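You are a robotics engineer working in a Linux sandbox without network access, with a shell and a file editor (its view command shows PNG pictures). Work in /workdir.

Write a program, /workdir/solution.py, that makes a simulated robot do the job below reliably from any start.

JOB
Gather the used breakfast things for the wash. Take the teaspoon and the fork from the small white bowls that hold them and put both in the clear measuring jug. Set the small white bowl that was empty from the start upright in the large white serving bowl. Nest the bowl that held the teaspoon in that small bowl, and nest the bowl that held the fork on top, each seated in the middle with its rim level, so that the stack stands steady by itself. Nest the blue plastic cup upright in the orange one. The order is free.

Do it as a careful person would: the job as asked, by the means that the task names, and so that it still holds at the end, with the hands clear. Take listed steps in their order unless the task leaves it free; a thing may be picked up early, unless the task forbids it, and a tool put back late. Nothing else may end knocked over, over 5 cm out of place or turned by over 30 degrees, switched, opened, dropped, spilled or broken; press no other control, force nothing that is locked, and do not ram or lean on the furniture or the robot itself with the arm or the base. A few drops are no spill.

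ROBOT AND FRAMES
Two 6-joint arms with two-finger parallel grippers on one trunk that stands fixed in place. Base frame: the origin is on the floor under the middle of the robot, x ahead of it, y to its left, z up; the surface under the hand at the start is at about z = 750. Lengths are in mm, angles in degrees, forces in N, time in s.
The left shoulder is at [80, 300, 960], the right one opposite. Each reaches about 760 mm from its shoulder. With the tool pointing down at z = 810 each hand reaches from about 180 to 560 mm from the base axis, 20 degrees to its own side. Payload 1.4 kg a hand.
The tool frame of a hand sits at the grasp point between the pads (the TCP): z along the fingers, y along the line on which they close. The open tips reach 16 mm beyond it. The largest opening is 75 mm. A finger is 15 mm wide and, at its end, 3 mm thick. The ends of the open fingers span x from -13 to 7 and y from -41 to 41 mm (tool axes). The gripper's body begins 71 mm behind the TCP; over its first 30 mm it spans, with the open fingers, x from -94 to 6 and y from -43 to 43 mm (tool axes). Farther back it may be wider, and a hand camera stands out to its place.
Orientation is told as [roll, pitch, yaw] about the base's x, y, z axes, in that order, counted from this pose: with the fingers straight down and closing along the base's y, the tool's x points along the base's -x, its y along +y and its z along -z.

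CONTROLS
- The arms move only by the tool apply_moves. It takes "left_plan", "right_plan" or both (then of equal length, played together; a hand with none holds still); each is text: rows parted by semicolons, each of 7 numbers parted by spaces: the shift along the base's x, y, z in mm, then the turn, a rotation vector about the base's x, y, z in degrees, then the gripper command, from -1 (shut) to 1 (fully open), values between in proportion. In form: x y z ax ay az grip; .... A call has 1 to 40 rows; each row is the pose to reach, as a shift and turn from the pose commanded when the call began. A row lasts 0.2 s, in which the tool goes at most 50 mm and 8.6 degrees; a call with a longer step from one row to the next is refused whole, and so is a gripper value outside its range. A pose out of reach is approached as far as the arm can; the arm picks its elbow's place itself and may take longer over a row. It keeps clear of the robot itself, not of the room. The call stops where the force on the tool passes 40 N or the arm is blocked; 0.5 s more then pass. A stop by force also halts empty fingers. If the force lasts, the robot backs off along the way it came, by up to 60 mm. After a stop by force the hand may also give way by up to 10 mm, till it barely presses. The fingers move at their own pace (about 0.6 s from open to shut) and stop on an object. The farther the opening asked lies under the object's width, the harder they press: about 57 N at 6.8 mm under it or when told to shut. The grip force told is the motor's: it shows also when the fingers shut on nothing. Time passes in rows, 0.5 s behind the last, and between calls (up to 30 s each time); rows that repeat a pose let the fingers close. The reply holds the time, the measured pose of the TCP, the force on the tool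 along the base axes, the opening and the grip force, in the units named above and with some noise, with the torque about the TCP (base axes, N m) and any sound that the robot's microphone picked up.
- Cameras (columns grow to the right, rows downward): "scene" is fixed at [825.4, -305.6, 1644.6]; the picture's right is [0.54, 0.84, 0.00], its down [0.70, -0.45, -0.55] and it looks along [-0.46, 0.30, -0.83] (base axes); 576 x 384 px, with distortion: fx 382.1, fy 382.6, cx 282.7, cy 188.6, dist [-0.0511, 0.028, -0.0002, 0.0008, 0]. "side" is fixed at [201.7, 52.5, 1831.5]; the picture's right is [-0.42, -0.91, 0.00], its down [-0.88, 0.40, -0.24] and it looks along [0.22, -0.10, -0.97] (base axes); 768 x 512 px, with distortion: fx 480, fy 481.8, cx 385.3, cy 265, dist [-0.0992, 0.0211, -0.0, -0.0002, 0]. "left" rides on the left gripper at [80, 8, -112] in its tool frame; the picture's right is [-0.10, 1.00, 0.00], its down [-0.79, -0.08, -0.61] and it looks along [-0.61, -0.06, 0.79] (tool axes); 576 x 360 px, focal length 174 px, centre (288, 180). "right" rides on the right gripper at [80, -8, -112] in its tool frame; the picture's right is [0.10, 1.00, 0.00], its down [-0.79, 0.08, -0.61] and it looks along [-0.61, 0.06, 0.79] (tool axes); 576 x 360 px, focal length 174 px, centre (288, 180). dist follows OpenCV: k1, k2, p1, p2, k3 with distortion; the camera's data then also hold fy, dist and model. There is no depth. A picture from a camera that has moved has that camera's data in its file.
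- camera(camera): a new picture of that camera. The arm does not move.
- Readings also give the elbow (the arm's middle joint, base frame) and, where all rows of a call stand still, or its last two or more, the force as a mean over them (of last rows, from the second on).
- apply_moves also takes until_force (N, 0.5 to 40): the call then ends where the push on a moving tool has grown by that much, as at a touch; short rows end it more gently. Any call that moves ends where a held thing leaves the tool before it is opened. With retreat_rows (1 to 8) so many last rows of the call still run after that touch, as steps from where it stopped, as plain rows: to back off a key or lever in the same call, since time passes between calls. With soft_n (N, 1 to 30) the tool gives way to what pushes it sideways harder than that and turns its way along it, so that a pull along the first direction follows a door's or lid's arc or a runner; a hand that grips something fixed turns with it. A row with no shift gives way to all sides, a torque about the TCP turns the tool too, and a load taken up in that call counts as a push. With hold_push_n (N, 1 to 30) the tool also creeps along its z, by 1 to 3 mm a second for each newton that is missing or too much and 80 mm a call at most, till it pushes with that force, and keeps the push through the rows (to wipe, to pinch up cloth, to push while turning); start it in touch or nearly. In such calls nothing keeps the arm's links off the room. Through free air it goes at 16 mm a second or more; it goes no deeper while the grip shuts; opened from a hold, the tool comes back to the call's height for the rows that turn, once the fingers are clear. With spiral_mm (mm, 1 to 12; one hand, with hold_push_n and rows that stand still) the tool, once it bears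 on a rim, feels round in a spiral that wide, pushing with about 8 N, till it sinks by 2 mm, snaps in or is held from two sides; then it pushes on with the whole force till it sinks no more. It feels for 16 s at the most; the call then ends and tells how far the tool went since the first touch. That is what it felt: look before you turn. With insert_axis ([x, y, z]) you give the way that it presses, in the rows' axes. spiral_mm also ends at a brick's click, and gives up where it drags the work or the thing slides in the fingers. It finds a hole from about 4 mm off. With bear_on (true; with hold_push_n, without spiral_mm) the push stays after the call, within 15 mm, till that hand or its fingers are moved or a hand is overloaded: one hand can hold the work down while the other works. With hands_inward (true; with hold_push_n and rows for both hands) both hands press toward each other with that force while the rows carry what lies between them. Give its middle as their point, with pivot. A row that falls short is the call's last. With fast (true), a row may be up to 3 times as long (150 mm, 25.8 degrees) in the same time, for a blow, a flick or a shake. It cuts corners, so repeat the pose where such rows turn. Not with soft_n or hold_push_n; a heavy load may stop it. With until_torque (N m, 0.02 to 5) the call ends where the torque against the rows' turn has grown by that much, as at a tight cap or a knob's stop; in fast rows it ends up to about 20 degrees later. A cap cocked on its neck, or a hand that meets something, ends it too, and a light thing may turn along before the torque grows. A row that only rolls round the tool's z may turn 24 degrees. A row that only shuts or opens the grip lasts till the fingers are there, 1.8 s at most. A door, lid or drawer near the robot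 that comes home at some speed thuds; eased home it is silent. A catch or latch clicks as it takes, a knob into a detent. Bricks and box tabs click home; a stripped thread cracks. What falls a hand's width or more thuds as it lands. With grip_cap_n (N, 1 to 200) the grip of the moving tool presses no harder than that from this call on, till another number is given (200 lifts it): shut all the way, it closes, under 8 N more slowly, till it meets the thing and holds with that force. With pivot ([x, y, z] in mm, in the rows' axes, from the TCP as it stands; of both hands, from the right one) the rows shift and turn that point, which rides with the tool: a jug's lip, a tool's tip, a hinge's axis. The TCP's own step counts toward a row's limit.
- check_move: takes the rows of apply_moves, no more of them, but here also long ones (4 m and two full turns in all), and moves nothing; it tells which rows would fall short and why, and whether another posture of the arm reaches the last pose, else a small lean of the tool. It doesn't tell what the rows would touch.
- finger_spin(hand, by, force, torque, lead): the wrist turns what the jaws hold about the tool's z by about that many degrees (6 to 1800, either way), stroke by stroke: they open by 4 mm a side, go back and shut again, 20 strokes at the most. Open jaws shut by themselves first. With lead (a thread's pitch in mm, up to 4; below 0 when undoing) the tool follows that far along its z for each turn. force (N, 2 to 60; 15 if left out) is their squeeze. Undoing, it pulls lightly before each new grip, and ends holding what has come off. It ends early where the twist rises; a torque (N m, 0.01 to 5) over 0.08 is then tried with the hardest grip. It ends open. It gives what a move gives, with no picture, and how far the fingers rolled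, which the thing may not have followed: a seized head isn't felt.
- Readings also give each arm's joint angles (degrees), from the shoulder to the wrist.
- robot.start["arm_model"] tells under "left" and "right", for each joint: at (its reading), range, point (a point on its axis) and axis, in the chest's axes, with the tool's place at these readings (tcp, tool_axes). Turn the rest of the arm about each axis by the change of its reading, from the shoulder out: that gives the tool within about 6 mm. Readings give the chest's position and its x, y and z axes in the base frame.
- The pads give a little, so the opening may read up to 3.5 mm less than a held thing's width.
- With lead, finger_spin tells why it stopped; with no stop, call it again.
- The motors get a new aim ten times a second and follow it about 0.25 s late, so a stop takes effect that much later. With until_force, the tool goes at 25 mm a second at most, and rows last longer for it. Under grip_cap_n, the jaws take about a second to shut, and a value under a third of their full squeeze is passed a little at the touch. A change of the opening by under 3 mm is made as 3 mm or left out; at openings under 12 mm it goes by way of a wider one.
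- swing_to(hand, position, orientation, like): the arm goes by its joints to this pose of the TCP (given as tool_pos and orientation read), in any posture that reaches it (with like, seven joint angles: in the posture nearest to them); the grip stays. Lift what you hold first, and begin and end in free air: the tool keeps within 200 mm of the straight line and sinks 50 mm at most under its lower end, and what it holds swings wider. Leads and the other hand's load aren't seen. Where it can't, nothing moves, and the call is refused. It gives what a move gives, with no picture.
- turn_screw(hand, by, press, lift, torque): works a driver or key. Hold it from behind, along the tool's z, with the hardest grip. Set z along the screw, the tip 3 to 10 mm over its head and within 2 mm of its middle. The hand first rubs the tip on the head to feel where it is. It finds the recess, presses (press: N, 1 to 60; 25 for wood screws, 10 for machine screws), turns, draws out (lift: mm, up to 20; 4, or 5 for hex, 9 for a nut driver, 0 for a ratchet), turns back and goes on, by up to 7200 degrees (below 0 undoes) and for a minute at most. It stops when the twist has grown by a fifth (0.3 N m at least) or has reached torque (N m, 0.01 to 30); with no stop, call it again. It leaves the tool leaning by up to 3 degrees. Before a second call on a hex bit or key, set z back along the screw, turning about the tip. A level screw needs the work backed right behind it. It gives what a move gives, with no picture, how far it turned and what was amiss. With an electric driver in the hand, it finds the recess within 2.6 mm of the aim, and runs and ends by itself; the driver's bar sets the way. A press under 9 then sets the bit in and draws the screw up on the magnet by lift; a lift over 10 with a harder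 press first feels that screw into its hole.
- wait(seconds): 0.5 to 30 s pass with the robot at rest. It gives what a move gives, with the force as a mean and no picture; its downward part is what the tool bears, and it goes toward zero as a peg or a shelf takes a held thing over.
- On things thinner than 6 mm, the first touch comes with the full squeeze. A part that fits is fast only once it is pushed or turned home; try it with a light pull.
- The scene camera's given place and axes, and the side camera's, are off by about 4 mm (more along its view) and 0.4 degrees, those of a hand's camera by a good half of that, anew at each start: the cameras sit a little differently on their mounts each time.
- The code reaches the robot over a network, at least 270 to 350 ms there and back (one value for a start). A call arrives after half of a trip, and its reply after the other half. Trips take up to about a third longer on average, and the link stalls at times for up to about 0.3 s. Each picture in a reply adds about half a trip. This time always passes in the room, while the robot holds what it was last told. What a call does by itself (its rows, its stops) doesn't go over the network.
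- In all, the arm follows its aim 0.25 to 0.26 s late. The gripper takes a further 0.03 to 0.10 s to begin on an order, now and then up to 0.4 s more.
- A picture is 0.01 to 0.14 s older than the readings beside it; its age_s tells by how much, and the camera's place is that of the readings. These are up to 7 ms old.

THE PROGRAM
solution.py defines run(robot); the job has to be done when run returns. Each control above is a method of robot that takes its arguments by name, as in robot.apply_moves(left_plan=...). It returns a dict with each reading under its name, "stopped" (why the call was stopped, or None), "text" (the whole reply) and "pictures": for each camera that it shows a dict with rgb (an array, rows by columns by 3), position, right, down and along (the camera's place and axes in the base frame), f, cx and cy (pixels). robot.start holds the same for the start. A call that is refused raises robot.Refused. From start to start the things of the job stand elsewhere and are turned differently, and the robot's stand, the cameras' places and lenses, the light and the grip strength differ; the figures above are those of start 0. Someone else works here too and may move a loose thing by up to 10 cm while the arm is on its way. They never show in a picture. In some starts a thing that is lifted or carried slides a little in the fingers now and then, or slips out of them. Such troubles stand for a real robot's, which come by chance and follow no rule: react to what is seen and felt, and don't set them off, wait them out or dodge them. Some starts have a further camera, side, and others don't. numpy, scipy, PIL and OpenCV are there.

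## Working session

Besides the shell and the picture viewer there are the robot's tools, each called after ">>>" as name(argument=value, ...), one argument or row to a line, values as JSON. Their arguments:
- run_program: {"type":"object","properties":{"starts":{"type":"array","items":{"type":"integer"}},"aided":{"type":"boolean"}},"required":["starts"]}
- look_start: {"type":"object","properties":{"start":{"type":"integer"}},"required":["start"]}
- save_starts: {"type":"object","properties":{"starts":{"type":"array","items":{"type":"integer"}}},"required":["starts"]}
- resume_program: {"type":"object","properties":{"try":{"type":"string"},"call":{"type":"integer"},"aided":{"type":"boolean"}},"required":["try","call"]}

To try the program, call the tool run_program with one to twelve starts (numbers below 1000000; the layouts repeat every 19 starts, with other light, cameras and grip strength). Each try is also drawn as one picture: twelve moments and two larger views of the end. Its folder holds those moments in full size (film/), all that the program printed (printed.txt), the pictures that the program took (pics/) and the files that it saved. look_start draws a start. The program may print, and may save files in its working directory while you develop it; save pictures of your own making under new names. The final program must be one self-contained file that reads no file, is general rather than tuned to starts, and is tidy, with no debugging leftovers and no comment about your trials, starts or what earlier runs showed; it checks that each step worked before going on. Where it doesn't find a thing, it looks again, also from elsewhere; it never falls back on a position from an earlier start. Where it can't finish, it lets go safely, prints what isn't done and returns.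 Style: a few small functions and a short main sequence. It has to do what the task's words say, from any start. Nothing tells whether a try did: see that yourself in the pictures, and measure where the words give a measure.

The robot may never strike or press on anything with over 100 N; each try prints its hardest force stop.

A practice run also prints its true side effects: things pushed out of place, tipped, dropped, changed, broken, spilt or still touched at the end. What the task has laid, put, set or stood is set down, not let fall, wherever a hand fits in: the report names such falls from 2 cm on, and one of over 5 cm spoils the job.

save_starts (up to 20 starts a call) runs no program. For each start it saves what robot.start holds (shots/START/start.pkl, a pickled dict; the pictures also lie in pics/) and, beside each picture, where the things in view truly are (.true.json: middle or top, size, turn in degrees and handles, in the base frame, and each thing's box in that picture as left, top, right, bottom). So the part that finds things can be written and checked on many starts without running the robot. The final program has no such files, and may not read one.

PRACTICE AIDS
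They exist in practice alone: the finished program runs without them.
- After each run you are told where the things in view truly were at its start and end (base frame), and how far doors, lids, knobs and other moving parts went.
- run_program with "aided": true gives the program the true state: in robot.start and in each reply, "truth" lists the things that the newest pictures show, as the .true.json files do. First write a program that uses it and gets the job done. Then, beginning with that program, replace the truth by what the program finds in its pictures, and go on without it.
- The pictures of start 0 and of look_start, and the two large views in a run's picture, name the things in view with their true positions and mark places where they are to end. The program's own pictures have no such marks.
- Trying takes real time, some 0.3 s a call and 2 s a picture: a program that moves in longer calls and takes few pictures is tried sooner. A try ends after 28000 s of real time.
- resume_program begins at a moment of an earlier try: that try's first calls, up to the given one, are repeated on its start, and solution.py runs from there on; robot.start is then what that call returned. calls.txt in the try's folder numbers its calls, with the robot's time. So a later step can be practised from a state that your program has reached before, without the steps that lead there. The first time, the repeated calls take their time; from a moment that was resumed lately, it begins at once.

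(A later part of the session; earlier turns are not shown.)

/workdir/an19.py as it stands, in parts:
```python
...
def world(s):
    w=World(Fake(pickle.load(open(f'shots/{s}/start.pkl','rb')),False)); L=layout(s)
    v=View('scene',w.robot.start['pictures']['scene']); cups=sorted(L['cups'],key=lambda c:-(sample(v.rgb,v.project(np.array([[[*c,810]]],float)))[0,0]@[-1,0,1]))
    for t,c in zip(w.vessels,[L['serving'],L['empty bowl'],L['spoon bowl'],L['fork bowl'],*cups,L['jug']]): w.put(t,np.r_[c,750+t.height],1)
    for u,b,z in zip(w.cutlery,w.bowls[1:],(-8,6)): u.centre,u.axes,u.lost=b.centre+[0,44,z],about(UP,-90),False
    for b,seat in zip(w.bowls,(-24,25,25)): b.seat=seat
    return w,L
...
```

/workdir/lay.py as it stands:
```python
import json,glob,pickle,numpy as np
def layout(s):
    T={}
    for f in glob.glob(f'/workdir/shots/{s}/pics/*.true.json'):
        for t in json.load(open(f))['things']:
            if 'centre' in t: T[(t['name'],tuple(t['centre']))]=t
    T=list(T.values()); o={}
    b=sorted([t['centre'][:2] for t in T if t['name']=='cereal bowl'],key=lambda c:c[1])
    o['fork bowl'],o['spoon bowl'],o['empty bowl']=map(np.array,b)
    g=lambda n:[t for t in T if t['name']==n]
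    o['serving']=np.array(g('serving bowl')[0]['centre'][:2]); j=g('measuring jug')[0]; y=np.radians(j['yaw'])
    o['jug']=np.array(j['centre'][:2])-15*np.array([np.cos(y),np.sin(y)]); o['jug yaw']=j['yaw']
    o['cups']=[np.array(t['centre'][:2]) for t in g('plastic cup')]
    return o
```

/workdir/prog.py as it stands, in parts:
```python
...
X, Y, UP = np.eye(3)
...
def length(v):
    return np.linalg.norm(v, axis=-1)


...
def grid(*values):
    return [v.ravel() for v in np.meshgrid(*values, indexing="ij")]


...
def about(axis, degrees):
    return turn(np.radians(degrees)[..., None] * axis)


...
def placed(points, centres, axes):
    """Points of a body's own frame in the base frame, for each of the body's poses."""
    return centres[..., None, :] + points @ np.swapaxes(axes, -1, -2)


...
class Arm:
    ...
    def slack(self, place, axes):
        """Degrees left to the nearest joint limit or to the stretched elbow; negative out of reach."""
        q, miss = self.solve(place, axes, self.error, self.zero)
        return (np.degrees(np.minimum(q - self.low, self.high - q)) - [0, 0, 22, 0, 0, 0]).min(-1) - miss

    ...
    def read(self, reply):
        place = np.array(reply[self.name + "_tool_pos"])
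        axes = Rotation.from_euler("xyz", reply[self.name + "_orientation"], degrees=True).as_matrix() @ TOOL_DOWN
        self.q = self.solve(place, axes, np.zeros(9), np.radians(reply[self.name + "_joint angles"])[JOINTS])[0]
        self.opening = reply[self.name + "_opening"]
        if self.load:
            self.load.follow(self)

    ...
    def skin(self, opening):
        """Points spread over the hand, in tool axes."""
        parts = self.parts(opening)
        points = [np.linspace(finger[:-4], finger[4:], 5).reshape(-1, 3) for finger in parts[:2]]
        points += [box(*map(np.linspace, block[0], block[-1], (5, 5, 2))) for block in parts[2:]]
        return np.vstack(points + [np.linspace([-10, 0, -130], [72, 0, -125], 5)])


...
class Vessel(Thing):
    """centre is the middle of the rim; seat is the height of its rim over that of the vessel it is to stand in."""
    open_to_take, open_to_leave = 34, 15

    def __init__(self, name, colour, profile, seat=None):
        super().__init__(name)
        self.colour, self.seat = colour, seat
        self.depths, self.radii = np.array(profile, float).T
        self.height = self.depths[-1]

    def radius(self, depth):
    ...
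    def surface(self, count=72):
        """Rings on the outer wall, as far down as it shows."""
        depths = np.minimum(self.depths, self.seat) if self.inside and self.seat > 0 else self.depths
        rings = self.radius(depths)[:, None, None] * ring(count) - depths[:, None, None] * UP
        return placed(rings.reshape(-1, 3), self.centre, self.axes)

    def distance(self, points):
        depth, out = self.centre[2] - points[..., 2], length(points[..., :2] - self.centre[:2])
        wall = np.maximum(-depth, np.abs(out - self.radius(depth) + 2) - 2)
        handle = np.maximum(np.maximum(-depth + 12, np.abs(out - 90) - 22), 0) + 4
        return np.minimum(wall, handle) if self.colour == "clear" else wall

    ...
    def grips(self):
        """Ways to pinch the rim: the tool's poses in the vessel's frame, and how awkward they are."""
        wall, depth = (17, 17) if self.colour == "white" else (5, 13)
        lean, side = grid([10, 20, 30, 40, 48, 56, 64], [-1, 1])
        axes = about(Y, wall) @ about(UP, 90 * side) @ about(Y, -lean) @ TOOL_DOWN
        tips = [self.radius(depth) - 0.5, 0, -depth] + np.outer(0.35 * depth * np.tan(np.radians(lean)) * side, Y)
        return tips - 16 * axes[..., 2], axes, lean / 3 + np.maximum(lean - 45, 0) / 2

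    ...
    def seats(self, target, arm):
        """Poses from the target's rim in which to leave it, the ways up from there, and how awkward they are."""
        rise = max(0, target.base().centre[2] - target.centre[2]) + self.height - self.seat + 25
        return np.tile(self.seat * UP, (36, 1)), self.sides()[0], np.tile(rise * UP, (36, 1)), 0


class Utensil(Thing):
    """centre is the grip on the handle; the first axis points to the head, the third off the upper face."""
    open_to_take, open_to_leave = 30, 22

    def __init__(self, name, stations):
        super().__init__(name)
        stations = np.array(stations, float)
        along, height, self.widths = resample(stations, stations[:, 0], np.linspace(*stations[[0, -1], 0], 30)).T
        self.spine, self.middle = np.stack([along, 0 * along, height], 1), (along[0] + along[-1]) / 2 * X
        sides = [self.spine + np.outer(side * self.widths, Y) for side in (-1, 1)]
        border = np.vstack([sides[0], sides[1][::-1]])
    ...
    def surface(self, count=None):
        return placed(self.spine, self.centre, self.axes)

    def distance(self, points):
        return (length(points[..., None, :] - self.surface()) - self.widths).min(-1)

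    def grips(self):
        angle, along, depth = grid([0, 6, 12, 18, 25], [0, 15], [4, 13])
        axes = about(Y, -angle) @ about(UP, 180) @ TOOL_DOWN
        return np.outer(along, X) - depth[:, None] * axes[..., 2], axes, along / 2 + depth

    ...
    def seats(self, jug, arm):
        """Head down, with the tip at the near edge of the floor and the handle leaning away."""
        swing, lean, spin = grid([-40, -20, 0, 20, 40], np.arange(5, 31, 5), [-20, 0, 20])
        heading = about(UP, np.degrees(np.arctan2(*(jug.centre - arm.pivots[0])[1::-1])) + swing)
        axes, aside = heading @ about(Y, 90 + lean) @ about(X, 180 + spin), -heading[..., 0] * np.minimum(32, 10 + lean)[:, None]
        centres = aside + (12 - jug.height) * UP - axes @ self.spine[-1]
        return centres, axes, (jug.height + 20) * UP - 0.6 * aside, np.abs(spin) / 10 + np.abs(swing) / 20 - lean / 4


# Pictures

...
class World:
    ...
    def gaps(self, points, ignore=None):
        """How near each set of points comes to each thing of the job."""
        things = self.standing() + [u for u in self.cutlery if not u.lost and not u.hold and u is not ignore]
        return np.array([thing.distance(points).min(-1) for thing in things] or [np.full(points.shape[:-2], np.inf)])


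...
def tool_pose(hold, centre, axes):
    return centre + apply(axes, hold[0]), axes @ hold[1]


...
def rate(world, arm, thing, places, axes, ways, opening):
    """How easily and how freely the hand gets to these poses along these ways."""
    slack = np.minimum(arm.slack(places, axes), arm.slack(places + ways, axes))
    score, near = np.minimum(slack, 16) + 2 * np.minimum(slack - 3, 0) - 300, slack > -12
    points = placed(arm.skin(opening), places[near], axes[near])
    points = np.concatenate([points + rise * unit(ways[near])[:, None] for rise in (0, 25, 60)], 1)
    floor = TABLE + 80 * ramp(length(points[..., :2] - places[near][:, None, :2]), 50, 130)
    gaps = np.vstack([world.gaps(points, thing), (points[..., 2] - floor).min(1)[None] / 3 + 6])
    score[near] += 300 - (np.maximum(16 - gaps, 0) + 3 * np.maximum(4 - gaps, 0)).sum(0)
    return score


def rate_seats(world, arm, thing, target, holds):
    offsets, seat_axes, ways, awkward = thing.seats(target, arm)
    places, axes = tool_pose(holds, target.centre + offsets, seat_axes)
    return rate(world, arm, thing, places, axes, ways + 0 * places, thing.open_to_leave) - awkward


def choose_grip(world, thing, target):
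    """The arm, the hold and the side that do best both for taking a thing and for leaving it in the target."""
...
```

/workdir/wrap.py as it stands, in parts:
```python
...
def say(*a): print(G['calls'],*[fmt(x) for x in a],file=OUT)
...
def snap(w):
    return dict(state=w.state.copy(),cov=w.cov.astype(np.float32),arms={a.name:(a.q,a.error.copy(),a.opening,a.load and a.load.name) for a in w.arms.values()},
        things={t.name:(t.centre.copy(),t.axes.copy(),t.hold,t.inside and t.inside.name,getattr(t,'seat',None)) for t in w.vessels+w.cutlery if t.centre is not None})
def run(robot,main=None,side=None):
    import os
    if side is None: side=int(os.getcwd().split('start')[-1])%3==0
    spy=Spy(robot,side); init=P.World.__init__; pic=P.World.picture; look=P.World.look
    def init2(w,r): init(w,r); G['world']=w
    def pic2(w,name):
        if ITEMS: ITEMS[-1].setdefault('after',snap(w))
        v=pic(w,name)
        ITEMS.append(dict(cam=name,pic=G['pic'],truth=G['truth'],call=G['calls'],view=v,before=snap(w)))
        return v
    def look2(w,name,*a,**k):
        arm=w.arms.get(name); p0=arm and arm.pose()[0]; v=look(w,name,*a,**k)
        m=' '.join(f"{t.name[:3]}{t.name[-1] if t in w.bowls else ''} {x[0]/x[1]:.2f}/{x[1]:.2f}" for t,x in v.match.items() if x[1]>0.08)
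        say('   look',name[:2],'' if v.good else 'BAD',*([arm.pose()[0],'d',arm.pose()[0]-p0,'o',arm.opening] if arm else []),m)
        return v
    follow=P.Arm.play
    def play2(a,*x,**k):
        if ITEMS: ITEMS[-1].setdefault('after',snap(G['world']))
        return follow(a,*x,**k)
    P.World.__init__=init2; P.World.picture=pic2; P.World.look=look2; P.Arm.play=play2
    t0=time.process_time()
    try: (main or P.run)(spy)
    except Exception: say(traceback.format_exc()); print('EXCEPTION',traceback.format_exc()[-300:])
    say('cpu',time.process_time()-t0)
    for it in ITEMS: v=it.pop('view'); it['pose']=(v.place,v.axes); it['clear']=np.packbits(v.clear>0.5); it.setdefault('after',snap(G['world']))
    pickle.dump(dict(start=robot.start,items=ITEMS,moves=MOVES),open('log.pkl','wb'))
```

View /workdir/viz/c.png

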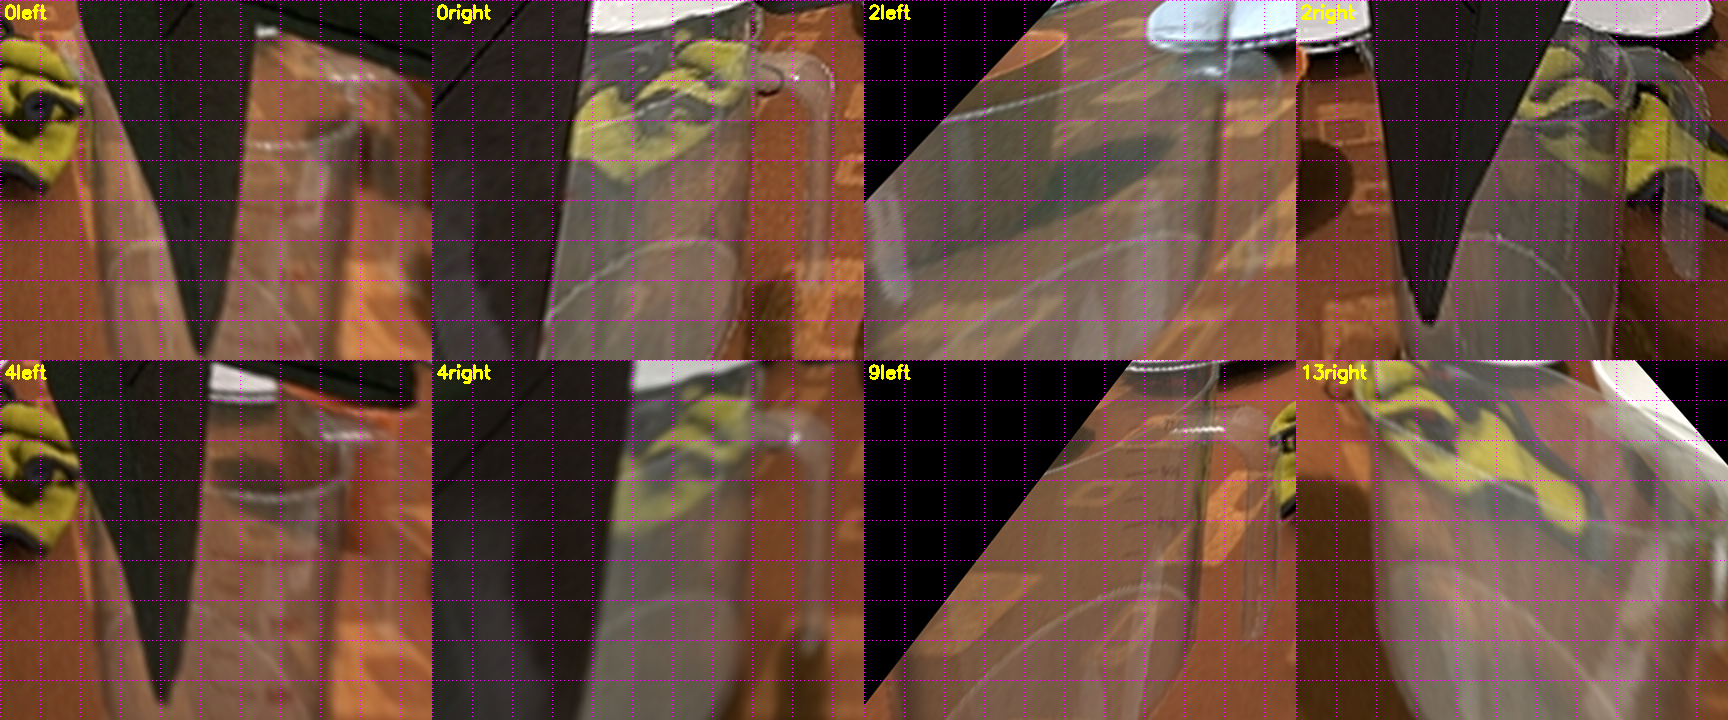

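```bash
cd /workdir && python3 - <<'EOF'
s=open('prog.py').read()
def rep(a,b):
    global s
    assert s.count(a)>=1,a
    s=s.replace(a,b)
rep('''        handle = np.maximum(np.maximum(-depth + 12, np.abs(out - 90) - 22), 0) + 4
''','''        handle = np.maximum(8 - depth, np.abs(out - 80) - 22) + 3
''')
rep('''        return (length(points[..., None, :] - self.surface()) - self.widths).min(-1)
''','''        own = (points - self.centre) @ self.axes
        return length(own - np.clip(own, self.spine[0] * X, self.spine[-1] * X)) - 10
''')
open('prog.py','w').write(s)
EOF
(OMP_NUM_THREADS=1 python3 an19.py 0 10 > a.txt 2>&1 &  OMP_NUM_THREADS=1 python3 an19.py 10 19 > b.txt 2>&1; wait); cat a.txt b.txt
```

```text
0 l g13 s4 -12,18 1/6 61/10 | r g12 s5 7,10 39/8 50/10 | l g0 s6 8,7 42/6 45/3 | l g0 s7 8,5 41/6 40/12 | l g1 s13 8,5 41/6 24/12 | r g4 s11 7,16 43/6 42/28 6s
1 r g5 s8 -36,-41 25/0 49/-2 | r g13 s6 2,9 38/7 54/13 | l g4 s5 1,2 42/6 39/1 | l g4 s4 1,4 39/6 40/10 | l g4 s8 1,4 30/6 37/12 | r g11 s23 -33,15 31/1 46/27 4s
2 r g5 s6 -8,7 26/3 63/6 | r g12 s5 7,12 36/8 48/17 | l g0 s6 8,7 38/6 42/3 | l g0 s5 8,5 39/6 38/12 | l g1 s13 8,5 35/6 24/12 | r g7 s21 6,16 54/5 43/21 5s
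3 l g12 s4 -11,2 5/3 62/3 | r g12 s5 7,-16 36/8 47/-0 | l g0 s6 8,7 38/6 43/3 | l g0 s7 8,5 52/6 38/12 | l g1 s13 8,5 35/6 24/12 | r g6 s13 6,16 41/5 40/28 5s
4 l g12 s4 -11,2 5/3 62/3 | r g12 s5 7,-16 36/8 47/-0 | l g0 s6 8,7 38/6 42/3 | l g0 s7 8,5 52/6 38/12 | l g1 s13 8,5 35/6 24/12 | r g8 s6 -2,16 52/5 40/18 5s
5 l g12 s4 -1,-26 15/3 54/0 | r g8 s5 7,-22 29/8 41/5 | l g0 s10 8,7 48/6 45/3 | l g1 s16 8,5 25/6 17/12 | l g1 s13 8,5 27/6 17/12 | r g11 s20 -33,15 28/1 43/16 4s
6 r g8 s5 0,7 29/3 51/6 | r g16 s4 8,10 32/8 44/11 | l g1 s19 8,7 17/6 24/3 | l g0 s7 8,5 49/6 41/12 | l g3 s14 4,5 12/6 19/12 | r g7 s21 6,14 45/5 36/22 5s
7 l g17 s4 2,13 16/5 64/7 | r g13 s5 4,-16 26/9 59/-0 | l g0 s6 8,7 34/6 46/3 | l g1 s19 8,5 29/6 17/12 | l g1 s13 8,5 32/6 17/12 | r g7 s23 6,11 45/5 35/28 5s
8 r g8 s5 0,7 33/3 32/6 | r g17 s5 6,17 35/8 24/18 | l g1 s25 8,7 44/6 26/3 | l g0 s5 8,5 43/6 38/12 | l g1 s13 8,5 23/6 26/12 | r g4 s5 7,16 58/6 43/27 5s
9 l g12 s4 -1,2 15/3 64/3 | r g13 s6 2,-29 34/7 59/-3 | l g0 s10 8,7 48/6 45/3 | l g1 s16 8,5 25/6 17/12 | l g1 s16 8,5 51/6 17/12 | r g10 s4 -33,15 37/1 38/27 4s
10 r g8 s5 0,7 29/3 50/6 | r g17 s5 6,17 42/8 41/18 | l g1 s19 8,7 17/6 24/3 | l g0 s7 8,5 49/6 41/12 | l g3 s14 4,5 12/6 20/12 | r g7 s23 6,14 41/5 37/26 5s
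11 r g5 s6 -6,2 34/3 56/6 | r g12 s5 7,12 38/8 56/17 | l g0 s6 8,7 34/6 47/3 | l g0 s7 8,5 43/6 44/12 | l g1 s13 8,5 20/6 17/12 | r g6 s13 6,16 56/5 48/11 4s
12 r g0 s5 3,-36 30/4 54/1 | r g13 s5 8,12 36/9 60/18 | l g0 s10 8,7 41/6 47/3 | l g0 s7 8,5 43/6 44/12 | l g1 s13 8,5 20/6 17/12 | r g9 s21 -2,8 43/5 31/27 4s
13 r g8 s5 0,7 33/3 35/6 | r g13 s6 2,13 23/7 20/18 | l g1 s25 8,7 44/6 26/3 | l g0 s7 8,5 56/6 38/12 | l g0 s12 8,5 25/6 33/12 | r g2 s10 9,16 40/9 47/15 6s
14 r g5 s6 -6,4 34/3 57/6 | r g12 s5 7,12 38/8 55/17 | l g0 s10 8,7 41/6 47/3 | l g0 s7 8,5 43/6 44/12 | l g1 s13 8,5 20/6 17/12 | r g10 s11 -33,15 48/1 39/18 4s
15 l g12 s4 -1,8 15/3 60/7 | r g9 s6 1,-3 42/8 56/2 | l g0 s10 8,7 48/6 44/3 | l g1 s16 8,5 25/6 17/12 | l g1 s16 8,5 51/6 17/12 | r g6 s13 6,16 47/5 38/28 5s
16 l g13 s4 5,4 15/6 58/5 | r g13 s6 2,-30 34/7 56/-3 | l g0 s10 8,7 48/6 44/3 | l g1 s16 8,5 25/6 17/12 | l g1 s13 8,5 27/6 17/12 | r g8 s9 -2,7 34/5 31/16 4s
17 r g4 s5 -9,-18 19/5 57/0 | r g17 s5 6,16 31/8 61/18 | l g0 s10 8,7 41/6 47/3 | l g0 s7 8,5 43/6 44/12 | l g1 s13 8,5 19/6 17/12 | r g9 s20 -2,3 45/5 30/23 4s
18 l g13 s4 5,4 15/6 58/5 | r g13 s6 2,-30 34/7 56/-3 | l g0 s10 8,7 48/6 44/3 | l g1 s16 8,5 25/6 17/12 | l g1 s13 8,5 27/6 17/12 | r g6 s14 6,11 58/5 35/28 4s
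```

```bash
cd /workdir && cat > an21.py <<'EOF'
from an19 import *
for s in map(int,sys.argv[1:]):
    w,L=world(s); log=[]; P.trace=lambda *a:log.append(a)
    for t,g in [(u,w.jug) for u in w.cutlery]+[(w.blue,w.orange)]:
        arm,hold,side=choose_grip(w,t,g); l=[x for x in log[-2:] if x[1]==arm.name][0]
        o,ax,ways,_=t.seats(g,arm); k=rate_seats(w,arm,t,g,hold).argmax(); info=''
        for pose in (tool_pose(hold,t.centre,t.axes@side),tool_pose(hold,g.centre+o[k],ax[k])):
            sk=arm.skin(30); pts=placed(sk,*pose); info+=f' | slack {arm.slack(*pose):.0f}'
            for x in w.vessels+w.cutlery:
                d=x.distance(pts)
                if d.min()<9 and (x is not t or t is w.blue): info+=f' {x.name}:{d.min():.0f}@{sk[d.argmin()].round()}'
        print(s,t.name,arm.name,'g',l[3],'s',l[4],'seat',np.unravel_index(k,(5,6,3)) if t in w.cutlery else k,info.replace('np.int64',''),[round(x[2]) for x in log[-2:]])
        t.centre,t.axes,t.inside=g.centre+o[k],ax[k],g
EOF
OMP_NUM_THREADS=1 python3 an21.py 1 3 5 9 12 17 | sed 's/np.int64//g'
```

```text
1 teaspoon right g 5 s 8 seat ((4), (4), (2))  | slack 25 small bowl 1:0@[-16.  23.  -9.] | slack 49 jug:-2@[  7.  34. -53.] [-98, -90]
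1 fork right g 13 s 6 seat ((3), (0), (1))  | slack 38 small bowl 2:7@[-13.  21.   0.] | slack 54 [-557, -2]
1 blue cup right g 11 s 23 seat 25  | slack 31 blue cup:1@[  7.  15. -18.] | slack 46 [-1535, -42]
3 teaspoon left g 12 s 4 seat ((2), (2), (1))  | slack 5 small bowl 1:3@[-16. -23.  -9.] | slack 62 jug:3@[  7.  34. -53.] [-13, -15]
3 fork right g 12 s 5 seat ((4), (1), (1))  | slack 36 small bowl 2:8@[-13.  21.   0.] | slack 47 teaspoon:-0@[  7. -15. -18.] [-491, -13]
3 blue cup right g 6 s 13 seat 11  | slack 41 blue cup:5@[  7. -15.  -9.] | slack 40 [-1041, 8]
5 teaspoon left g 12 s 4 seat ((2), (0), (1))  | slack 15 small bowl 1:3@[-16. -23.  -9.] | slack 54 jug:0@[  7. -15. -53.] [-31, -76]
5 fork right g 8 s 5 seat ((1), (0), (2))  | slack 29 small bowl 2:8@[-13.  21.   0.] | slack 41 teaspoon:5@[ 7. 15.  0.] [-442, -19]
5 blue cup right g 11 s 21 seat 26  | slack 35 blue cup:1@[  7.  15. -18.] | slack 43 [-915, -43]
9 teaspoon left g 12 s 4 seat ((2), (2), (1))  | slack 15 small bowl 1:3@[-16. -23.  -9.] | slack 64 jug:3@[  7. -34. -53.] [-3, -71]
9 fork right g 13 s 6 seat ((3), (0), (1))  | slack 34 small bowl 2:7@[-13.  21.   0.] | slack 59 teaspoon:-3@[  5. -15.   8.] [-409, -40]
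9 blue cup right g 10 s 9 seat 10  | slack 35 blue cup:1@[  7. -15. -18.] | slack 38 [-1077, -42]
12 teaspoon right g 0 s 5 seat ((1), (4), (1))  | slack 30 small bowl 1:4@[-16.  23.  -9.] | slack 54 jug:1@[  7.  36. -62.] [-126, -37]
12 fork right g 13 s 5 seat ((1), (0), (1))  | slack 36 small bowl 2:9@[-11.  20.   4.] | slack 60 [-632, 7]
12 blue cup right g 9 s 21 seat 25  | slack 43 blue cup:5@[ 7. 15. -9.] | slack 31 [-1138, -12]
17 teaspoon right g 4 s 5 seat ((1), (4), (1))  | slack 19 small bowl 1:5@[-16.  23.  -9.] | slack 57 jug:0@[  7. -39. -71.] [-93, -31]
17 fork right g 17 s 5 seat ((1), (0), (1))  | slack 31 small bowl 2:8@[-11.  20.   4.] | slack 61 [-588, 9]
17 blue cup right g 9 s 20 seat 25  | slack 45 blue cup:5@[ 7. 15. -9.] | slack 30 [-1408, -17]
```

```bash
cd /workdir && python3 - <<'EOF'
s=open('prog.py').read()
def rep(a,b):
    global s
    assert s.count(a)>=1,a
    s=s.replace(a,b)
rep("np.outer(0.35 * depth *","np.outer(0.65 * depth *")
rep("open_to_take, open_to_leave = 34, 15","open_to_take, open_to_leave = 36, 15")
rep("open_to_take, open_to_leave = 30, 22","open_to_take, open_to_leave = 26, 20")
rep("grid([0, 6, 12, 18, 25], [0, 15], [4, 13])","grid([0, 6, 12, 18, 25], [0, 8, 18], [5, 13])")
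rep("axes, along / 2 + depth","axes, along / 3 + depth")
rep('''        axes, aside = heading @ about(Y, 90 + lean) @ about(X, 180 + spin), -heading[..., 0] * np.minimum(32, 10 + lean)[:, None]
''','''        axes = heading @ about(Y, 90 + lean) @ about(X, 180 + spin)
        aside = heading[..., 0] * np.clip(32 - 133 * np.tan(np.radians(lean)), -32, 10)[:, None]
''')
rep("(12 - jug.height) * UP","(14 - jug.height) * UP")
rep('''[u for u in self.cutlery if not u.lost and not u.hold and u is not ignore]''','''[u for u in self.cutlery if not u.lost and not u.hold and not isinstance(ignore, Utensil)]''')
open('prog.py','w').write(s)
EOF
(OMP_NUM_THREADS=1 python3 an19.py 0 10 > a.txt 2>&1 &  OMP_NUM_THREADS=1 python3 an19.py 10 19 > b.txt 2>&1; wait); cat a.txt b.txt | awk -F'|' '{print $1"|"$2"|"$6}'
```

```text
0 r g7 s6 -3,9 30/3 50/6 | r g13 s4 12,12 32/13 57/4 | r g4 s12 9,16 41/7 41/28 7s
1 r g7 s8 -34,-15 25/0 51/1 | r g21 s6 8,-10 39/13 51/2 | r g11 s25 -21,15 34/4 43/27 4s
2 r g7 s6 -6,9 26/3 63/6 | r g15 s5 13,6 40/14 62/4 | r g7 s26 8,16 59/7 42/21 6s
3 r g7 s6 -6,9 26/3 64/6 | r g15 s5 13,6 40/14 61/4 | r g6 s10 8,16 43/7 38/28 6s
4 r g7 s6 -6,9 26/3 64/6 | r g15 s5 13,6 40/14 61/4 | r g8 s6 -2,16 53/5 38/18 6s
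5 l g19 s4 6,-6 15/6 46/5 | r g29 s6 4,-1 28/13 49/5 | r g11 s25 -21,14 38/4 40/15 5s
6 r g12 s5 2,9 29/3 52/6 | r g21 s4 14,14 34/14 64/6 | r g6 s10 8,11 48/7 35/22 6s
7 l g19 s4 4,13 13/6 60/9 | r g11 s5 15,-0 41/22 60/3 | r g6 s10 8,8 45/7 33/28 7s
8 r g12 s5 3,9 33/3 33/6 | r g21 s5 12,14 30/13 44/6 | r g4 s5 9,16 58/7 42/28 7s
9 l g19 s4 6,6 15/6 58/7 | r g21 s6 8,-9 36/13 50/2 | r g10 s6 -21,15 50/4 35/27 5s
10 r g12 s5 2,9 29/3 51/6 | r g21 s5 12,14 42/13 64/6 | r g6 s10 8,11 42/7 35/28 6s
11 r g7 s6 -3,3 34/3 56/6 | r g25 s5 6,10 31/8 58/9 | r g6 s10 8,16 57/7 44/15 5s
12 r g7 s6 -3,-5 33/3 57/1 | r g27 s5 10,-4 32/12 47/8 | r g9 s21 -2,0 43/5 29/27 5s
13 r g12 s5 3,9 33/3 36/6 | r g21 s6 8,14 21/13 47/6 | r g2 s11 10,16 42/8 46/15 7s
14 r g7 s6 -3,5 34/3 57/6 | r g25 s5 6,10 31/8 59/9 | r g10 s12 -21,15 49/4 39/17 5s
15 l g19 s4 6,11 15/6 56/9 | r g23 s6 5,-9 37/11 53/3 | r g7 s26 8,16 45/7/T18 39/28 6s
16 l g25 s4 2,7 18/5 55/9 | r g21 s6 8,-10 36/13 52/2 | r g8 s9 -2,-5 32/5 28/15 5s
17 r g6 s6 -4,-7 35/3 60/3 | r g25 s5 6,10 31/8 55/9 | r g10 s6 -21,15 59/4 42/10 5s
18 l g25 s4 2,7 18/5 55/9 | r g21 s6 8,-10 36/13 52/2 | r g6 s15 8,8 55/7 33/28 5s
```

```bash
cd /workdir && python3 - <<'EOF'
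s=open('prog.py').read()
def rep(a,b):
    global s
    assert s.count(a)>=1,a
    s=s.replace(a,b)
a=s.index('        """Head down, with the tip'); b=s.index('# Pictures')
s=s[:a]+'''        """Head down, with the tip on the floor and the handle leaning away from the arm."""
        swing, lean, farthest = grid(np.arange(-45, 46, 15), np.arange(5, 31, 5), [-28, 5])
        heading = about(UP, np.degrees(np.arctan2(*(jug.centre - arm.pivots[0])[1::-1])) + swing)
        axes = heading @ about(Y, 90 + lean) @ about(X, 180)
        aside = heading[..., 0] * np.clip(32 - 133 * np.tan(np.radians(lean)), -32, farthest)[:, None]
        centres = aside + (14 - jug.height) * UP - axes @ self.spine[-1]
        return centres, axes, (jug.height + 20) * UP - 0.6 * aside, np.abs(swing) / 20 - lean / 4


'''+s[b:]
rep("for rise in (0, 25, 60)]","for rise in (0, 35)]")
open('prog.py','w').write(s)
EOF
(OMP_NUM_THREADS=1 python3 an19.py 0 10 > a.txt 2>&1 &  OMP_NUM_THREADS=1 python3 an19.py 10 19 > b.txt 2>&1; wait); cat a.txt b.txt | awk -F'|' '{print $1"|"$2"|"$6}'
```

```text
0 r g7 s6 -3,9 30/3 50/6 | r g18 s5 7,18 39/8 40/19 | r g4 s12 9,16 41/7 41/28 6s
1 r g7 s8 -34,-15 25/0 51/1 | r g12 s5 8,13 29/8 58/15 | r g11 s25 -21,15 34/4 43/27 4s
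2 r g7 s6 -6,9 26/3 63/6 | r g18 s5 7,18 36/8 52/19 | r g7 s26 8,16 59/7 42/21 4s
3 r g7 s6 -6,9 26/3 64/6 | r g18 s5 7,18 36/8 53/19 | r g6 s10 8,16 43/7 38/28 5s
4 r g7 s6 -6,9 26/3 64/6 | r g18 s5 7,18 36/8 53/19 | r g8 s6 -2,16 53/5 38/18 5s
5 l g19 s4 6,-6 15/6 48/2 | r g12 s5 7,13 29/8 64/15 | r g11 s25 -21,14 38/4 40/15 4s
6 r g12 s5 2,9 29/3 52/6 | r g26 s4 11,20 33/11 57/16 | r g6 s10 8,11 48/7 35/22 5s
7 l g19 s4 4,13 13/6 60/9 | r g18 s5 6,18 28/8 61/19 | r g6 s10 8,8 45/7 33/28 5s
8 r g12 s5 3,9 33/3 33/6 | r g18 s5 7,18 31/8 23/19 | r g4 s5 9,16 58/7 42/28 5s
9 l g19 s4 6,6 15/6 58/7 | r g12 s6 3,13 43/8 63/15 | r g10 s6 -21,15 50/4 35/27 5s
10 r g12 s5 2,9 29/3 51/6 | r g18 s5 7,18 42/8 40/19 | r g6 s10 8,11 42/7 35/28 5s
11 r g7 s6 -3,3 34/3 56/6 | r g18 s5 7,18 38/8 61/19 | r g6 s10 8,16 57/7 44/15 4s
12 r g7 s6 -3,-5 33/3 57/1 | r g18 s5 7,13 38/8 62/15 | r g9 s21 -2,0 43/5 29/27 4s
13 r g12 s5 3,9 33/3 36/6 | r g21 s6 8,20 21/13 31/18 | r g2 s11 10,16 42/8 46/15 5s
14 r g7 s6 -3,5 34/3 57/6 | r g18 s5 7,18 38/8 60/19 | r g10 s12 -21,15 49/4 39/17 4s
15 l g19 s4 6,13 15/6 61/9 | r g7 s5 9,10 34/10 64/14 | r g7 s26 8,16 45/7/T18 39/28 5s
16 l g19 s4 6,4 15/6 59/2 | r g12 s5 7,13 29/8 60/15 | r g8 s9 -2,-5 32/5 28/15 4s
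17 r g6 s6 -4,-7 35/3 58/3 | r g18 s5 7,18 38/8 63/19 | r g10 s6 -21,15 59/4 42/10 4s
18 l g19 s4 6,4 15/6 59/2 | r g12 s5 7,13 29/8 60/15 | r g6 s15 8,8 55/7 33/28 5s
```

>>> run_program(
  starts=[0,1,2,4],
  aided=true,
)

```text
start 0: the program did not end by itself; ended at 167 s after 104 calls; force stops 0; side effects: cereal bowl is still touched; picture: runs/017_start0/film.png
truly, at the start (base frame, mm): teaspoon middle [330.0, 29.0, 814.0], turned -90.0 degrees; measuring jug middle [510.0, -45.0, 822.0], turned -90.0 degrees; fork middle [350.0, -180.0, 828.0], turned -90.0 degrees; cereal bowl middle [330.0, 240.0, 784.0], turned -90.0 degrees; serving bowl middle [550.0, 250.0, 800.0], turned -90.0 degrees; cereal bowl middle [330.0, 30.0, 784.0], turned -90.0 degrees; cereal bowl top [330.0, 240.0, 758.0], turned -90.0 degrees; cereal bowl middle [350.0, -180.0, 784.0], turned -90.0 degrees; bowl top [330.0, 30.0, 758.0], turned -90.0 degrees; plastic cup middle [485.0, -213.0, 800.0], turned -89.0 degrees; plastic beaker top [586.0, -235.0, 754.0], turned 167.0 degrees; plastic cup middle [586.0, -235.0, 800.0], turned 167.0 degrees; tumbler middle [560.0, -475.0, 796.0], turned -90.0 degrees; tumbler middle [572.0, -568.0, 796.0], turned -90.0 degrees; microfibre cloth middle [665.0, 64.0, 768.0], its own corners [[556.0, 96.0, 755.0], [665.0, 60.0, 753.0], [713.0, 23.0, 753.0], [667.0, 60.0, 791.0]], 31% lying open; hanging loop middle [704.0, -4.0, 753.0]
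truly, at the end (base frame, mm): teaspoon middle [521.0, -28.0, 806.0], turned 122.0 degrees; measuring jug middle [510.0, -45.0, 822.0], turned -90.0 degrees; fork middle [518.0, -22.0, 836.0], turned -147.0 degrees; cereal bowl middle [341.0, 248.0, 861.0], turned -84.0 degrees; serving bowl middle [550.0, 250.0, 800.0], turned -90.0 degrees; cereal bowl middle [330.0, 30.0, 784.0], turned -90.0 degrees; cereal bowl top [341.0, 249.0, 835.0], turned -84.0 degrees; cereal bowl middle [350.0, -180.0, 784.0], turned -90.0 degrees; bowl top [330.0, 30.0, 758.0], turned -90.0 degrees; plastic cup middle [485.0, -213.0, 800.0], turned -89.0 degrees; plastic beaker top [586.0, -235.0, 754.0], turned 167.0 degrees; microfibre cloth middle [665.0, 64.0, 768.0], its own corners [[556.0, 96.0, 755.0], [665.0, 60.0, 753.0], [713.0, 23.0, 753.0], [667.0, 60.0, 791.0]], 31% lying open; tumbler middle [560.0, -475.0, 796.0], turned -90.0 degrees; plastic cup middle [586.0, -235.0, 800.0], turned 167.0 degrees

start 1: the program ran to its end; ended at 477 s after 255 calls; force stops 2, the hardest at 40 N; side effects: measuring jug was pushed out of place; plastic beaker is still touched; picture: runs/017_start1/film.png
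truly, at the start (base frame, mm): teaspoon middle [480.0, 29.0, 814.0], turned -90.0 degrees; measuring jug middle [681.0, -96.0, 822.0], turned -8.0 degrees; fork middle [500.0, -180.0, 828.0], turned -90.0 degrees; cereal bowl middle [480.0, 240.0, 784.0], turned -90.0 degrees; serving bowl middle [700.0, 250.0, 800.0], turned -90.0 degrees; cereal bowl middle [480.0, 30.0, 784.0], turned -90.0 degrees; cereal bowl top [480.0, 240.0, 758.0], turned -90.0 degrees; cereal bowl middle [500.0, -180.0, 784.0], turned -90.0 degrees; bowl top [480.0, 30.0, 758.0], turned -90.0 degrees; plastic cup middle [737.0, -335.0, 800.0], turned 75.0 degrees; plastic beaker top [709.0, -233.0, 754.0], turned 94.0 degrees; plastic cup middle [709.0, -233.0, 800.0], turned 94.0 degrees; tumbler middle [710.0, -475.0, 796.0], turned -90.0 degrees; tumbler middle [722.0, -568.0, 796.0], turned -90.0 degrees
truly, at the end (base frame, mm): teaspoon middle [586.0, -104.0, 805.0], turned -147.0 degrees; measuring jug middle [600.0, -106.0, 822.0], turned 16.0 degrees; fork middle [575.0, -116.0, 838.0], turned 148.0 degrees; cereal bowl middle [709.0, 251.0, 792.0], turned 1.0 degrees; serving bowl middle [700.0, 250.0, 800.0], turned -90.0 degrees; cereal bowl middle [712.0, 250.0, 817.0], turned -62.0 degrees; cereal bowl top [709.0, 251.0, 766.0], turned 1.0 degrees; cereal bowl middle [715.0, 250.0, 841.0], turned -33.0 degrees; bowl top [712.0, 250.0, 791.0], turned -62.0 degrees; plastic cup middle [680.0, -243.0, 847.0], turned 98.0 degrees; plastic beaker top [690.0, -238.0, 757.0], turned 98.0 degrees; plastic cup middle [685.0, -240.0, 803.0], turned 98.0 degrees; tumbler middle [710.0, -475.0, 796.0], turned -90.0 degrees; tumbler middle [722.0, -568.0, 796.0], turned -90.0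 degrees; hanging loop middle [854.0, -4.0, 753.0]; large soup plate middle [984.0, -176.0, 777.0], turned 40.0 degrees
EXCEPTION ne 51, in play2
    return follow(a,*x,**k)
  File "/workdir/prog.py", line 160, in play
    raise Trouble(reply["stopped"])
prog.Trouble: stopped in row 2 (right hand): the force on the tool passed its limit at 40 N (the readings are from after the stop); the commanded pose is now the measured one

start 2: the simulator could not run this start; take another

start 4: the simulator could not run this start; take another
```

```bash
cd /workdir && python3 - <<'EOF'
s=open('wrap.py').read()
s=s.replace("""        if ITEMS: ITEMS[-1].setdefault('after',snap(w))
""","""        close()
""").replace("""        if ITEMS: ITEMS[-1].setdefault('after',snap(G['world']))
        return follow""","""        close()
        return follow""").replace("""    for it in ITEMS: v=it.pop('view'); it['pose']=(v.place,v.axes); it['clear']=np.packbits(v.clear>0.5); it.setdefault('after',snap(G['world']))
""","""    close()
""").replace("def run(robot,main","""def close():
    if ITEMS and 'view' in ITEMS[-1]:
        it=ITEMS[-1]; v=it.pop('view'); it['pose']=(v.place,v.axes); it['clear']=np.packbits(v.clear>0.5); it['after']=snap(G['world'])
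def run(robot,main""").replace("say('cpu',time.process_time()-t0)","import resource; say('cpu',time.process_time()-t0,'MB',resource.getrusage(0).ru_maxrss//1000)")
open('wrap.py','w').write(s)
EOF
cat runs/017_start0/printed.txt | tail -5; ls runs/017_start1 runs/017_start2; egrep -v "look (sc|si)|settle" runs/017_start1/dbg.txt | cut -c1-150 | sed -n 1,120p
```

```text
runs/017_start1:
calls.txt
dbg.txt
film
film.png
log.pkl
pics
printed.txt
solution.py

runs/017_start2:
dbg.txt
pics
printed.txt
solution.py
0 travel [0. 0. 0.] 62.7 0.00
1 travel [0. 0. 0.] 62.3 0.00
3       T teasp[480,29,814] y-90 t0 z807 measu[681,-96,822] y-8 t0 z750 fork[500,-180,828] y-90 t1 z815 cerea[480,240,784] y-90 t0 z750 servi[700,250,
5    look le  [ 286.8  344.7 1053.2] d [ 8.2 -4.5 -9.7] o 75.0 sma0 0.92/1.00 sma1 0.91/0.88 ser 0.64/0.85 sma2 0.78/0.97
6    look ri  [ 286.7 -339.9 1054.1] d [ 7.3  9.9 -6.8] o 75.0 sma2 0.97/1.00 sma1 0.94/0.74 sma0 0.88/1.00 ser 0.71/0.31
6 travel [0. 0. 0.] 81.4 0.00
8    look le  [492.2 240.5 924.5] d [-0.8  4.3 -4.5] o 75.0 sma0 1.00/1.00 sma1 0.93/0.88 ser 0.81/0.80 sma2 0.72/0.92
8 travel [0. 0. 0.] 66.2 0.00
10    look le  [495.5 240.  933.5] d [ 0.4 -2.6 -1.1] o 75.0 sma0 1.00/1.00 sma1 0.95/1.00 ser 0.69/0.47 jug 0.54/1.00 sma2 0.49/0.40 ora 0.33/1.00 bl
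10 cutlery teaspoon small bowl 0 0.13 [440.1 217.5 818.4]
10 cutlery fork small bowl 0 0.11 [491.2 208.6 818.2]
10 travel [0. 0. 0.] 77.7 0.00
12       T plast[709,-233,800] y94 t0 z750
12    look le  [473.6  41.4 937.2] d [-1.1  0.  -0. ] o 75.0 sma1 1.00/1.00 ser 0.58/0.43 jug 0.72/0.65 sma2 0.74/0.84 ora 0.43/1.00 blu 0.90/0.68
12 travel [0. 0. 0.] 99.8 0.00
14    look le  [473.4  35.8 933.8] d [0.9 0.8 0.4] o 75.0 sma1 1.00/1.00 sma0 0.99/0.43 sma2 0.76/1.00 jug 0.46/0.75 ser 0.70/0.85 blu 1.00/0.13
14 cutlery teaspoon small bowl 1 0.49 [488.1  72.7 802.1]
14 cutlery fork small bowl 1 0.25 [485.8  11.5 817.2]
14 travel [0. 0. 0.] 108.3 0.00
15 travel [0. 0. 0.] 83.4 0.00
17    look ri  [ 507.8 -177.1  932.9] d [0.9 1.  0.3] o 75.0 sma2 0.99/1.00 sma1 0.95/0.93 jug 0.69/0.66 ora 0.78/0.71 blu 0.99/0.23 sma0 0.58/0.40 se
17 travel [0. 0. 0.] 62.6 0.00
19    look ri  [ 508.5 -176.2  933.4] d [-1.1  2.3 -0.2] o 75.0 sma2 1.00/1.00 jug 0.69/1.00 ora 0.73/0.61 sma1 0.89/0.93 blu 0.69/1.00 sma0 0.88/0.95
19 cutlery teaspoon small bowl 2 0.48 [ 509.4 -127.5  811.9]
19 cutlery fork small bowl 2 0.47 [ 509.3 -131.4  815.6]
19 STEP teaspoon
19 travel [0. 0. 0.] 100.5 0.00
22    look le  [ 279.8  347.1 1063. ] d [ 2.8 -1.   0.7] o 75.0 sma0 0.97/1.00 sma1 0.85/0.93 ser 0.57/0.87 sma2 0.73/1.00 jug 0.39/0.46
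23    look ri  [ 279.3 -347.5 1064.5] d [-0.3  0.2 -0.1] o 75.0 sma2 0.95/1.00 sma1 0.92/0.86 ora 0.71/1.00 jug 0.58/0.83 blu 1.00/0.57 sma0 0.86/1.00
23 grip left -89.3 6 4 -5.8 -78.5
23 grip right -65.4 9 7 -14.2 -35.5
23 travel [0. 0. 0.] 45.1 0.00
25    look ri  [438.7  61.1 874.7] d [-0.3 -2.9 -1.8] o 25.6 sma1 1.00/0.85 sma0 1.00/0.10 jug 0.30/0.43 ser 0.69/0.65
25 track teaspoon 0.61 [489.5  73.3 800. ] [ 1.4  0.6 -2.1] 5.4
27    look ri BAD [462.9  70.  853.1] d [0. 0. 0.] o 25.6 sma1 0.11/0.85 sma0 0.00/0.10 jug 0.34/0.43 ser 0.01/0.60
27 track teaspoon 0.51 [507.   88.4 814.1] [17.4 15.1 14.1] -12.4
27 TROUBLE the teaspoon is not where it was
28 travel [0. 0. 0.] 72.3 0.00
31    look le  [ 280.3  346.9 1063.1] d [ 0.4 -0.4  0. ] o 75.0 sma0 0.96/1.00 sma1 0.91/0.92 ser 0.62/0.85 sma2 0.76/1.00 jug 0.41/0.46
32    look ri  [ 280.9 -347.4 1068.7] d [2.9 2.6 2.1] o 25.6 sma2 0.92/1.00 sma1 0.90/1.00 ora 0.64/0.64 jug 0.77/0.50 blu 1.00/1.00 sma0 0.89/1.00 se
32 grip left -134.3 19 7 -33.8 -87.6
32 grip right -35.7 13 7 -19.2 -3.5
32 travel [0. 0. 0.] 68.2 0.00
34    look ri  [459.8  85.6 889. ] d [ 0.1 -3.2 -0.5] o 25.6 sma1 1.00/0.73 sma0 0.98/0.15 ser 0.75/0.76
34 track teaspoon 0.65 [486.5  74.8 804. ] [-20.4 -13.6 -10.1] 0.51
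34 TROUBLE the teaspoon is not where it was
35 travel [0. 0. 0.] 106.9 0.00
38    look le  [ 280.7  347.1 1063.4] d [0.2 0.  0.1] o 75.0 sma0 0.96/1.00 sma1 0.90/0.91 ser 0.58/0.86 sma2 0.79/1.00 jug 0.44/0.43
39    look ri  [ 287.7 -349.7 1069.3] d [3.4 0.7 2. ] o 25.6 sma2 0.96/1.00 sma1 0.93/1.00 ora 0.59/0.60 jug 0.81/0.49 blu 1.00/1.00 sma0 0.89/1.00 se
39 grip left -88.5 6 4 -5.7 -77.8
39 grip right -58.9 7 7 -31.4 -14.5
39 travel [0. 0. 0.] 58.2 0.00
41    look ri  [438.5  73.2 890.1] d [ 0.4 -2.5 -1. ] o 25.6 sma1 1.00/0.95 sma0 0.95/0.11 jug 0.32/0.36 ser 0.71/0.70
41 track teaspoon 0.60 [486.   76.  806.1] [-0.5  1.2  2.1] -1.72
43    look ri  [455.6  77.5 852.6] d [-1.6  1.5 -0. ] o 25.6 sma1 1.00/0.68 ser 0.66/0.70
43 track teaspoon 0.64 [486.7  75.7 804.7] [ 0.7 -0.3 -1.3] -1.83
45    look ri  [471.7  77.6 833.8] d [-0.6  0.1  0.1] o 25.6 sma1 1.00/0.64 ser 0.57/0.70
45 track teaspoon 0.64 [486.6  75.1 803.7] [-0.1 -0.6 -1.1] -1.51
47       T teasp[479,29,814] y-92 t1 z807 cerea[479,30,784] y-91 t0 z750
47    look ri  [481.6  77.3 821.8] d [ 0.5 -0.1  0.3] o 25.6 sma1 1.00/0.60 sma0 0.77/0.10 ser 0.59/0.68
47 at [1.6 1.3 6.9]
50       T teasp[480,24,845] y-98 t57 z825
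50    look ri  [478.7  72.9 849. ] d [-0.5 -1.1 -0.8] o 1.70 sma1 1.00/0.71 jug 0.49/0.10 ser 0.64/0.77
51 seat 43 -17.5
51 travel [-50.   0.  40.] 38.3 0.00
53       T teasp[685,-80,1000] y-175 t95 z932
54    look le  [ 280.6  347.5 1064. ] d [0.  0.1 0.4] o 75.0 sma0 0.95/1.00 sma1 0.96/0.91 ser 0.60/0.86 sma2 0.70/1.00 jug 0.50/0.46
54 check jug 0.6219319 1.455664
55    look ri  [ 700.4  -75.4 1042.7] d [0.4 3.  0.1] o 1.70 ser 1.00/0.35
55 off [ 2.3  4.7 17.3]
57       T teasp[681,-86,973] y-173 t94 z905
57    look ri  [ 694.8  -80.9 1017.1] d [-1.2 -0.4 -0.2] o 1.70 jug 0.17/0.15 ser 0.99/0.47
57 off [ 0.3  0.2 60.2]
59       T teasp[682,-87,913] y-173 t94 z845
59    look ri  [693.3 -82.5 955.7] d [ 0.3 -0.5 -0.1] o 1.70 jug 0.21/0.40 ser 0.84/0.57
59 off [ 2.6 -0.1 67.3]
61       T teasp[680,-85,853] y-173 t94 z785
61    look ri BAD [690.4 -78.5 895.4] d [0. 0. 0.] o 1.70 jug 0.23/0.50 ora 0.07/0.22 ser 0.59/0.66
61 off [ 1.1  4.3 30. ]
63       T teasp[680,-89,824] y-173 t94 z756
63    look ri  [692.7 -84.7 867.2] d [1.4 0.8 1.9] o 1.70 jug 0.46/0.45 ora 0.21/0.32 ser 0.61/0.65
63 down [ 3.4 -1.7 -7.2]
66 STEP fork
66 travel [0. 0. 0.] 55.6 0.00
68       T teasp[683,-89,815] y-174 t94 z748
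69    look le  [ 280.9  347.6 1064. ] d [ 0.3  0.  -0.1] o 75.0 sma0 0.96/1.00 sma1 0.96/0.88 ser 0.59/0.86 sma2 0.74/1.00 jug 0.45/0.42
70    look ri  [ 285.2 -348.5 1076.4] d [1.9 1.2 4.4] o 19.8 sma2 0.94/1.00 sma1 0.92/1.00 ora 0.66/0.71 jug 0.84/0.53 blu 1.00/1.00 sma0 0.88/1.00 se
70 grip left -552.6 13 5 -495.4 -44.2
70 grip right 11.5 12 5 3.9 12.6
70 travel [0. 0. 0.] 75.6 0.00
72    look ri  [ 491.6 -130.9  893.1] d [ 1.4 -2.   0.6] o 25.7 sma2 1.00/0.93 jug 0.67/1.00 ora 0.65/0.60 ser 0.90/0.37
72 track fork 0.59 [ 506.7 -130.6  814.8] [-2.6  0.8 -0.8] -0.29
74    look ri  [ 497.2 -129.9  866. ] d [-0.8  1.8  0.3] o 25.7 sma2 1.00/0.76 jug 0.58/0.95 ora 0.69/0.55 sma1 0.54/0.10 ser 0.92/0.32
74 track fork 0.58 [ 506.3 -126.3  813. ] [-0.4  4.2 -1.8] 0.98
76    look ri  [ 504.3 -125.9  835. ] d [ 0.6 -1.8 -0.7] o 25.7 sma2 1.00/0.68 jug 0.59/0.77 ora 0.80/0.43 sma1 0.33/0.10 ser 0.87/0.32
76 track fork 0.56 [ 505.8 -130.2  815.9] [-0.5 -3.9  2.9] -0.49
78       T fork[500,-179,828] y-90 t1 z815
78    look ri  [ 505.1 -125.5  823.6] d [-0.8  1.5  0.3] o 25.7 sma2 1.00/0.62 jug 0.68/0.73 ora 0.85/0.34 ser 0.84/0.32
78 at [0.2 3.7 2.9]
81       T fork[498,-181,867] y-91 t2 z853
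81    look ri  [ 502.2 -127.4  862.9] d [-0.2  0.  -0.8] o 9.4 sma2 1.00/0.73 jug 0.57/0.90 ora 0.80/0.49 ser 0.92/0.31
82 seat 38 9.2
82 travel [ 0.  0. 40.] 38.1 0.00
84       T fork[675,-87,1059] y-170 t82 z960
85       T fork[677,-86,1106] y170 t88 z1008
85    look le  [ 280.9  347.9 1064.1] d [0.  0.2 0.1] o 75.0 sma0 0.95/1.00 sma1 0.95/0.89 ser 0.62/0.86 sma2 0.73/1.00 jug 0.50/0.41
85 check jug 0.59228003 1.4148438
86       T fork[679,-85,1116] y144 t89 z1018
86    look ri BAD [ 698.3  -77.7 1037.7] d [0. 0. 0.] o 9.4 ser 0.00/0.38
86 off [  5.1   4.3 -16.4]
87 STOP stopped in row 32 (right hand): the arm was blocked (hand on something outside); the commanded pose is now the measured one
87 TROUBLE stopped in row 32 (right hand): the arm was blocked (hand on something outside); the commanded pose is now the measured one
88 travel [  0.   0. 130.] 25.3 17.9
89 TEXT right hand out of reach, approached as far as the arm can: row 1 (row 1: joint 3 at its end (1 is at the shoulder); short by 10.0 mm and 1.0 d
90       T teasp[622,-96,816] y-153 t73 z747 measu[623,-105,822] y11 t0 z750 fork[616,-108,935] y-164 t57 z847
91    look le  [ 281.1  348.1 1064.2] d [0.1 0.1 0. ] o 75.0 sma0 0.95/1.00 sma1 0.92/0.89 ser 0.60/0.86 sma2 0.74/1.00 jug 0.22/0.42
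92       T measu[623,-105,823] y11 t0 z750
92    look ri  [652.9 -96.2 975. ] d [-8.5 -4.2 -4.6] o 9.4 jug 0.17/0.62 ora 0.73/0.43 blu 0.66/0.28 ser 0.78/0.98
92 seat 38 11.8
92 travel [ 0.  0. 40.] 6.4 0.20
```

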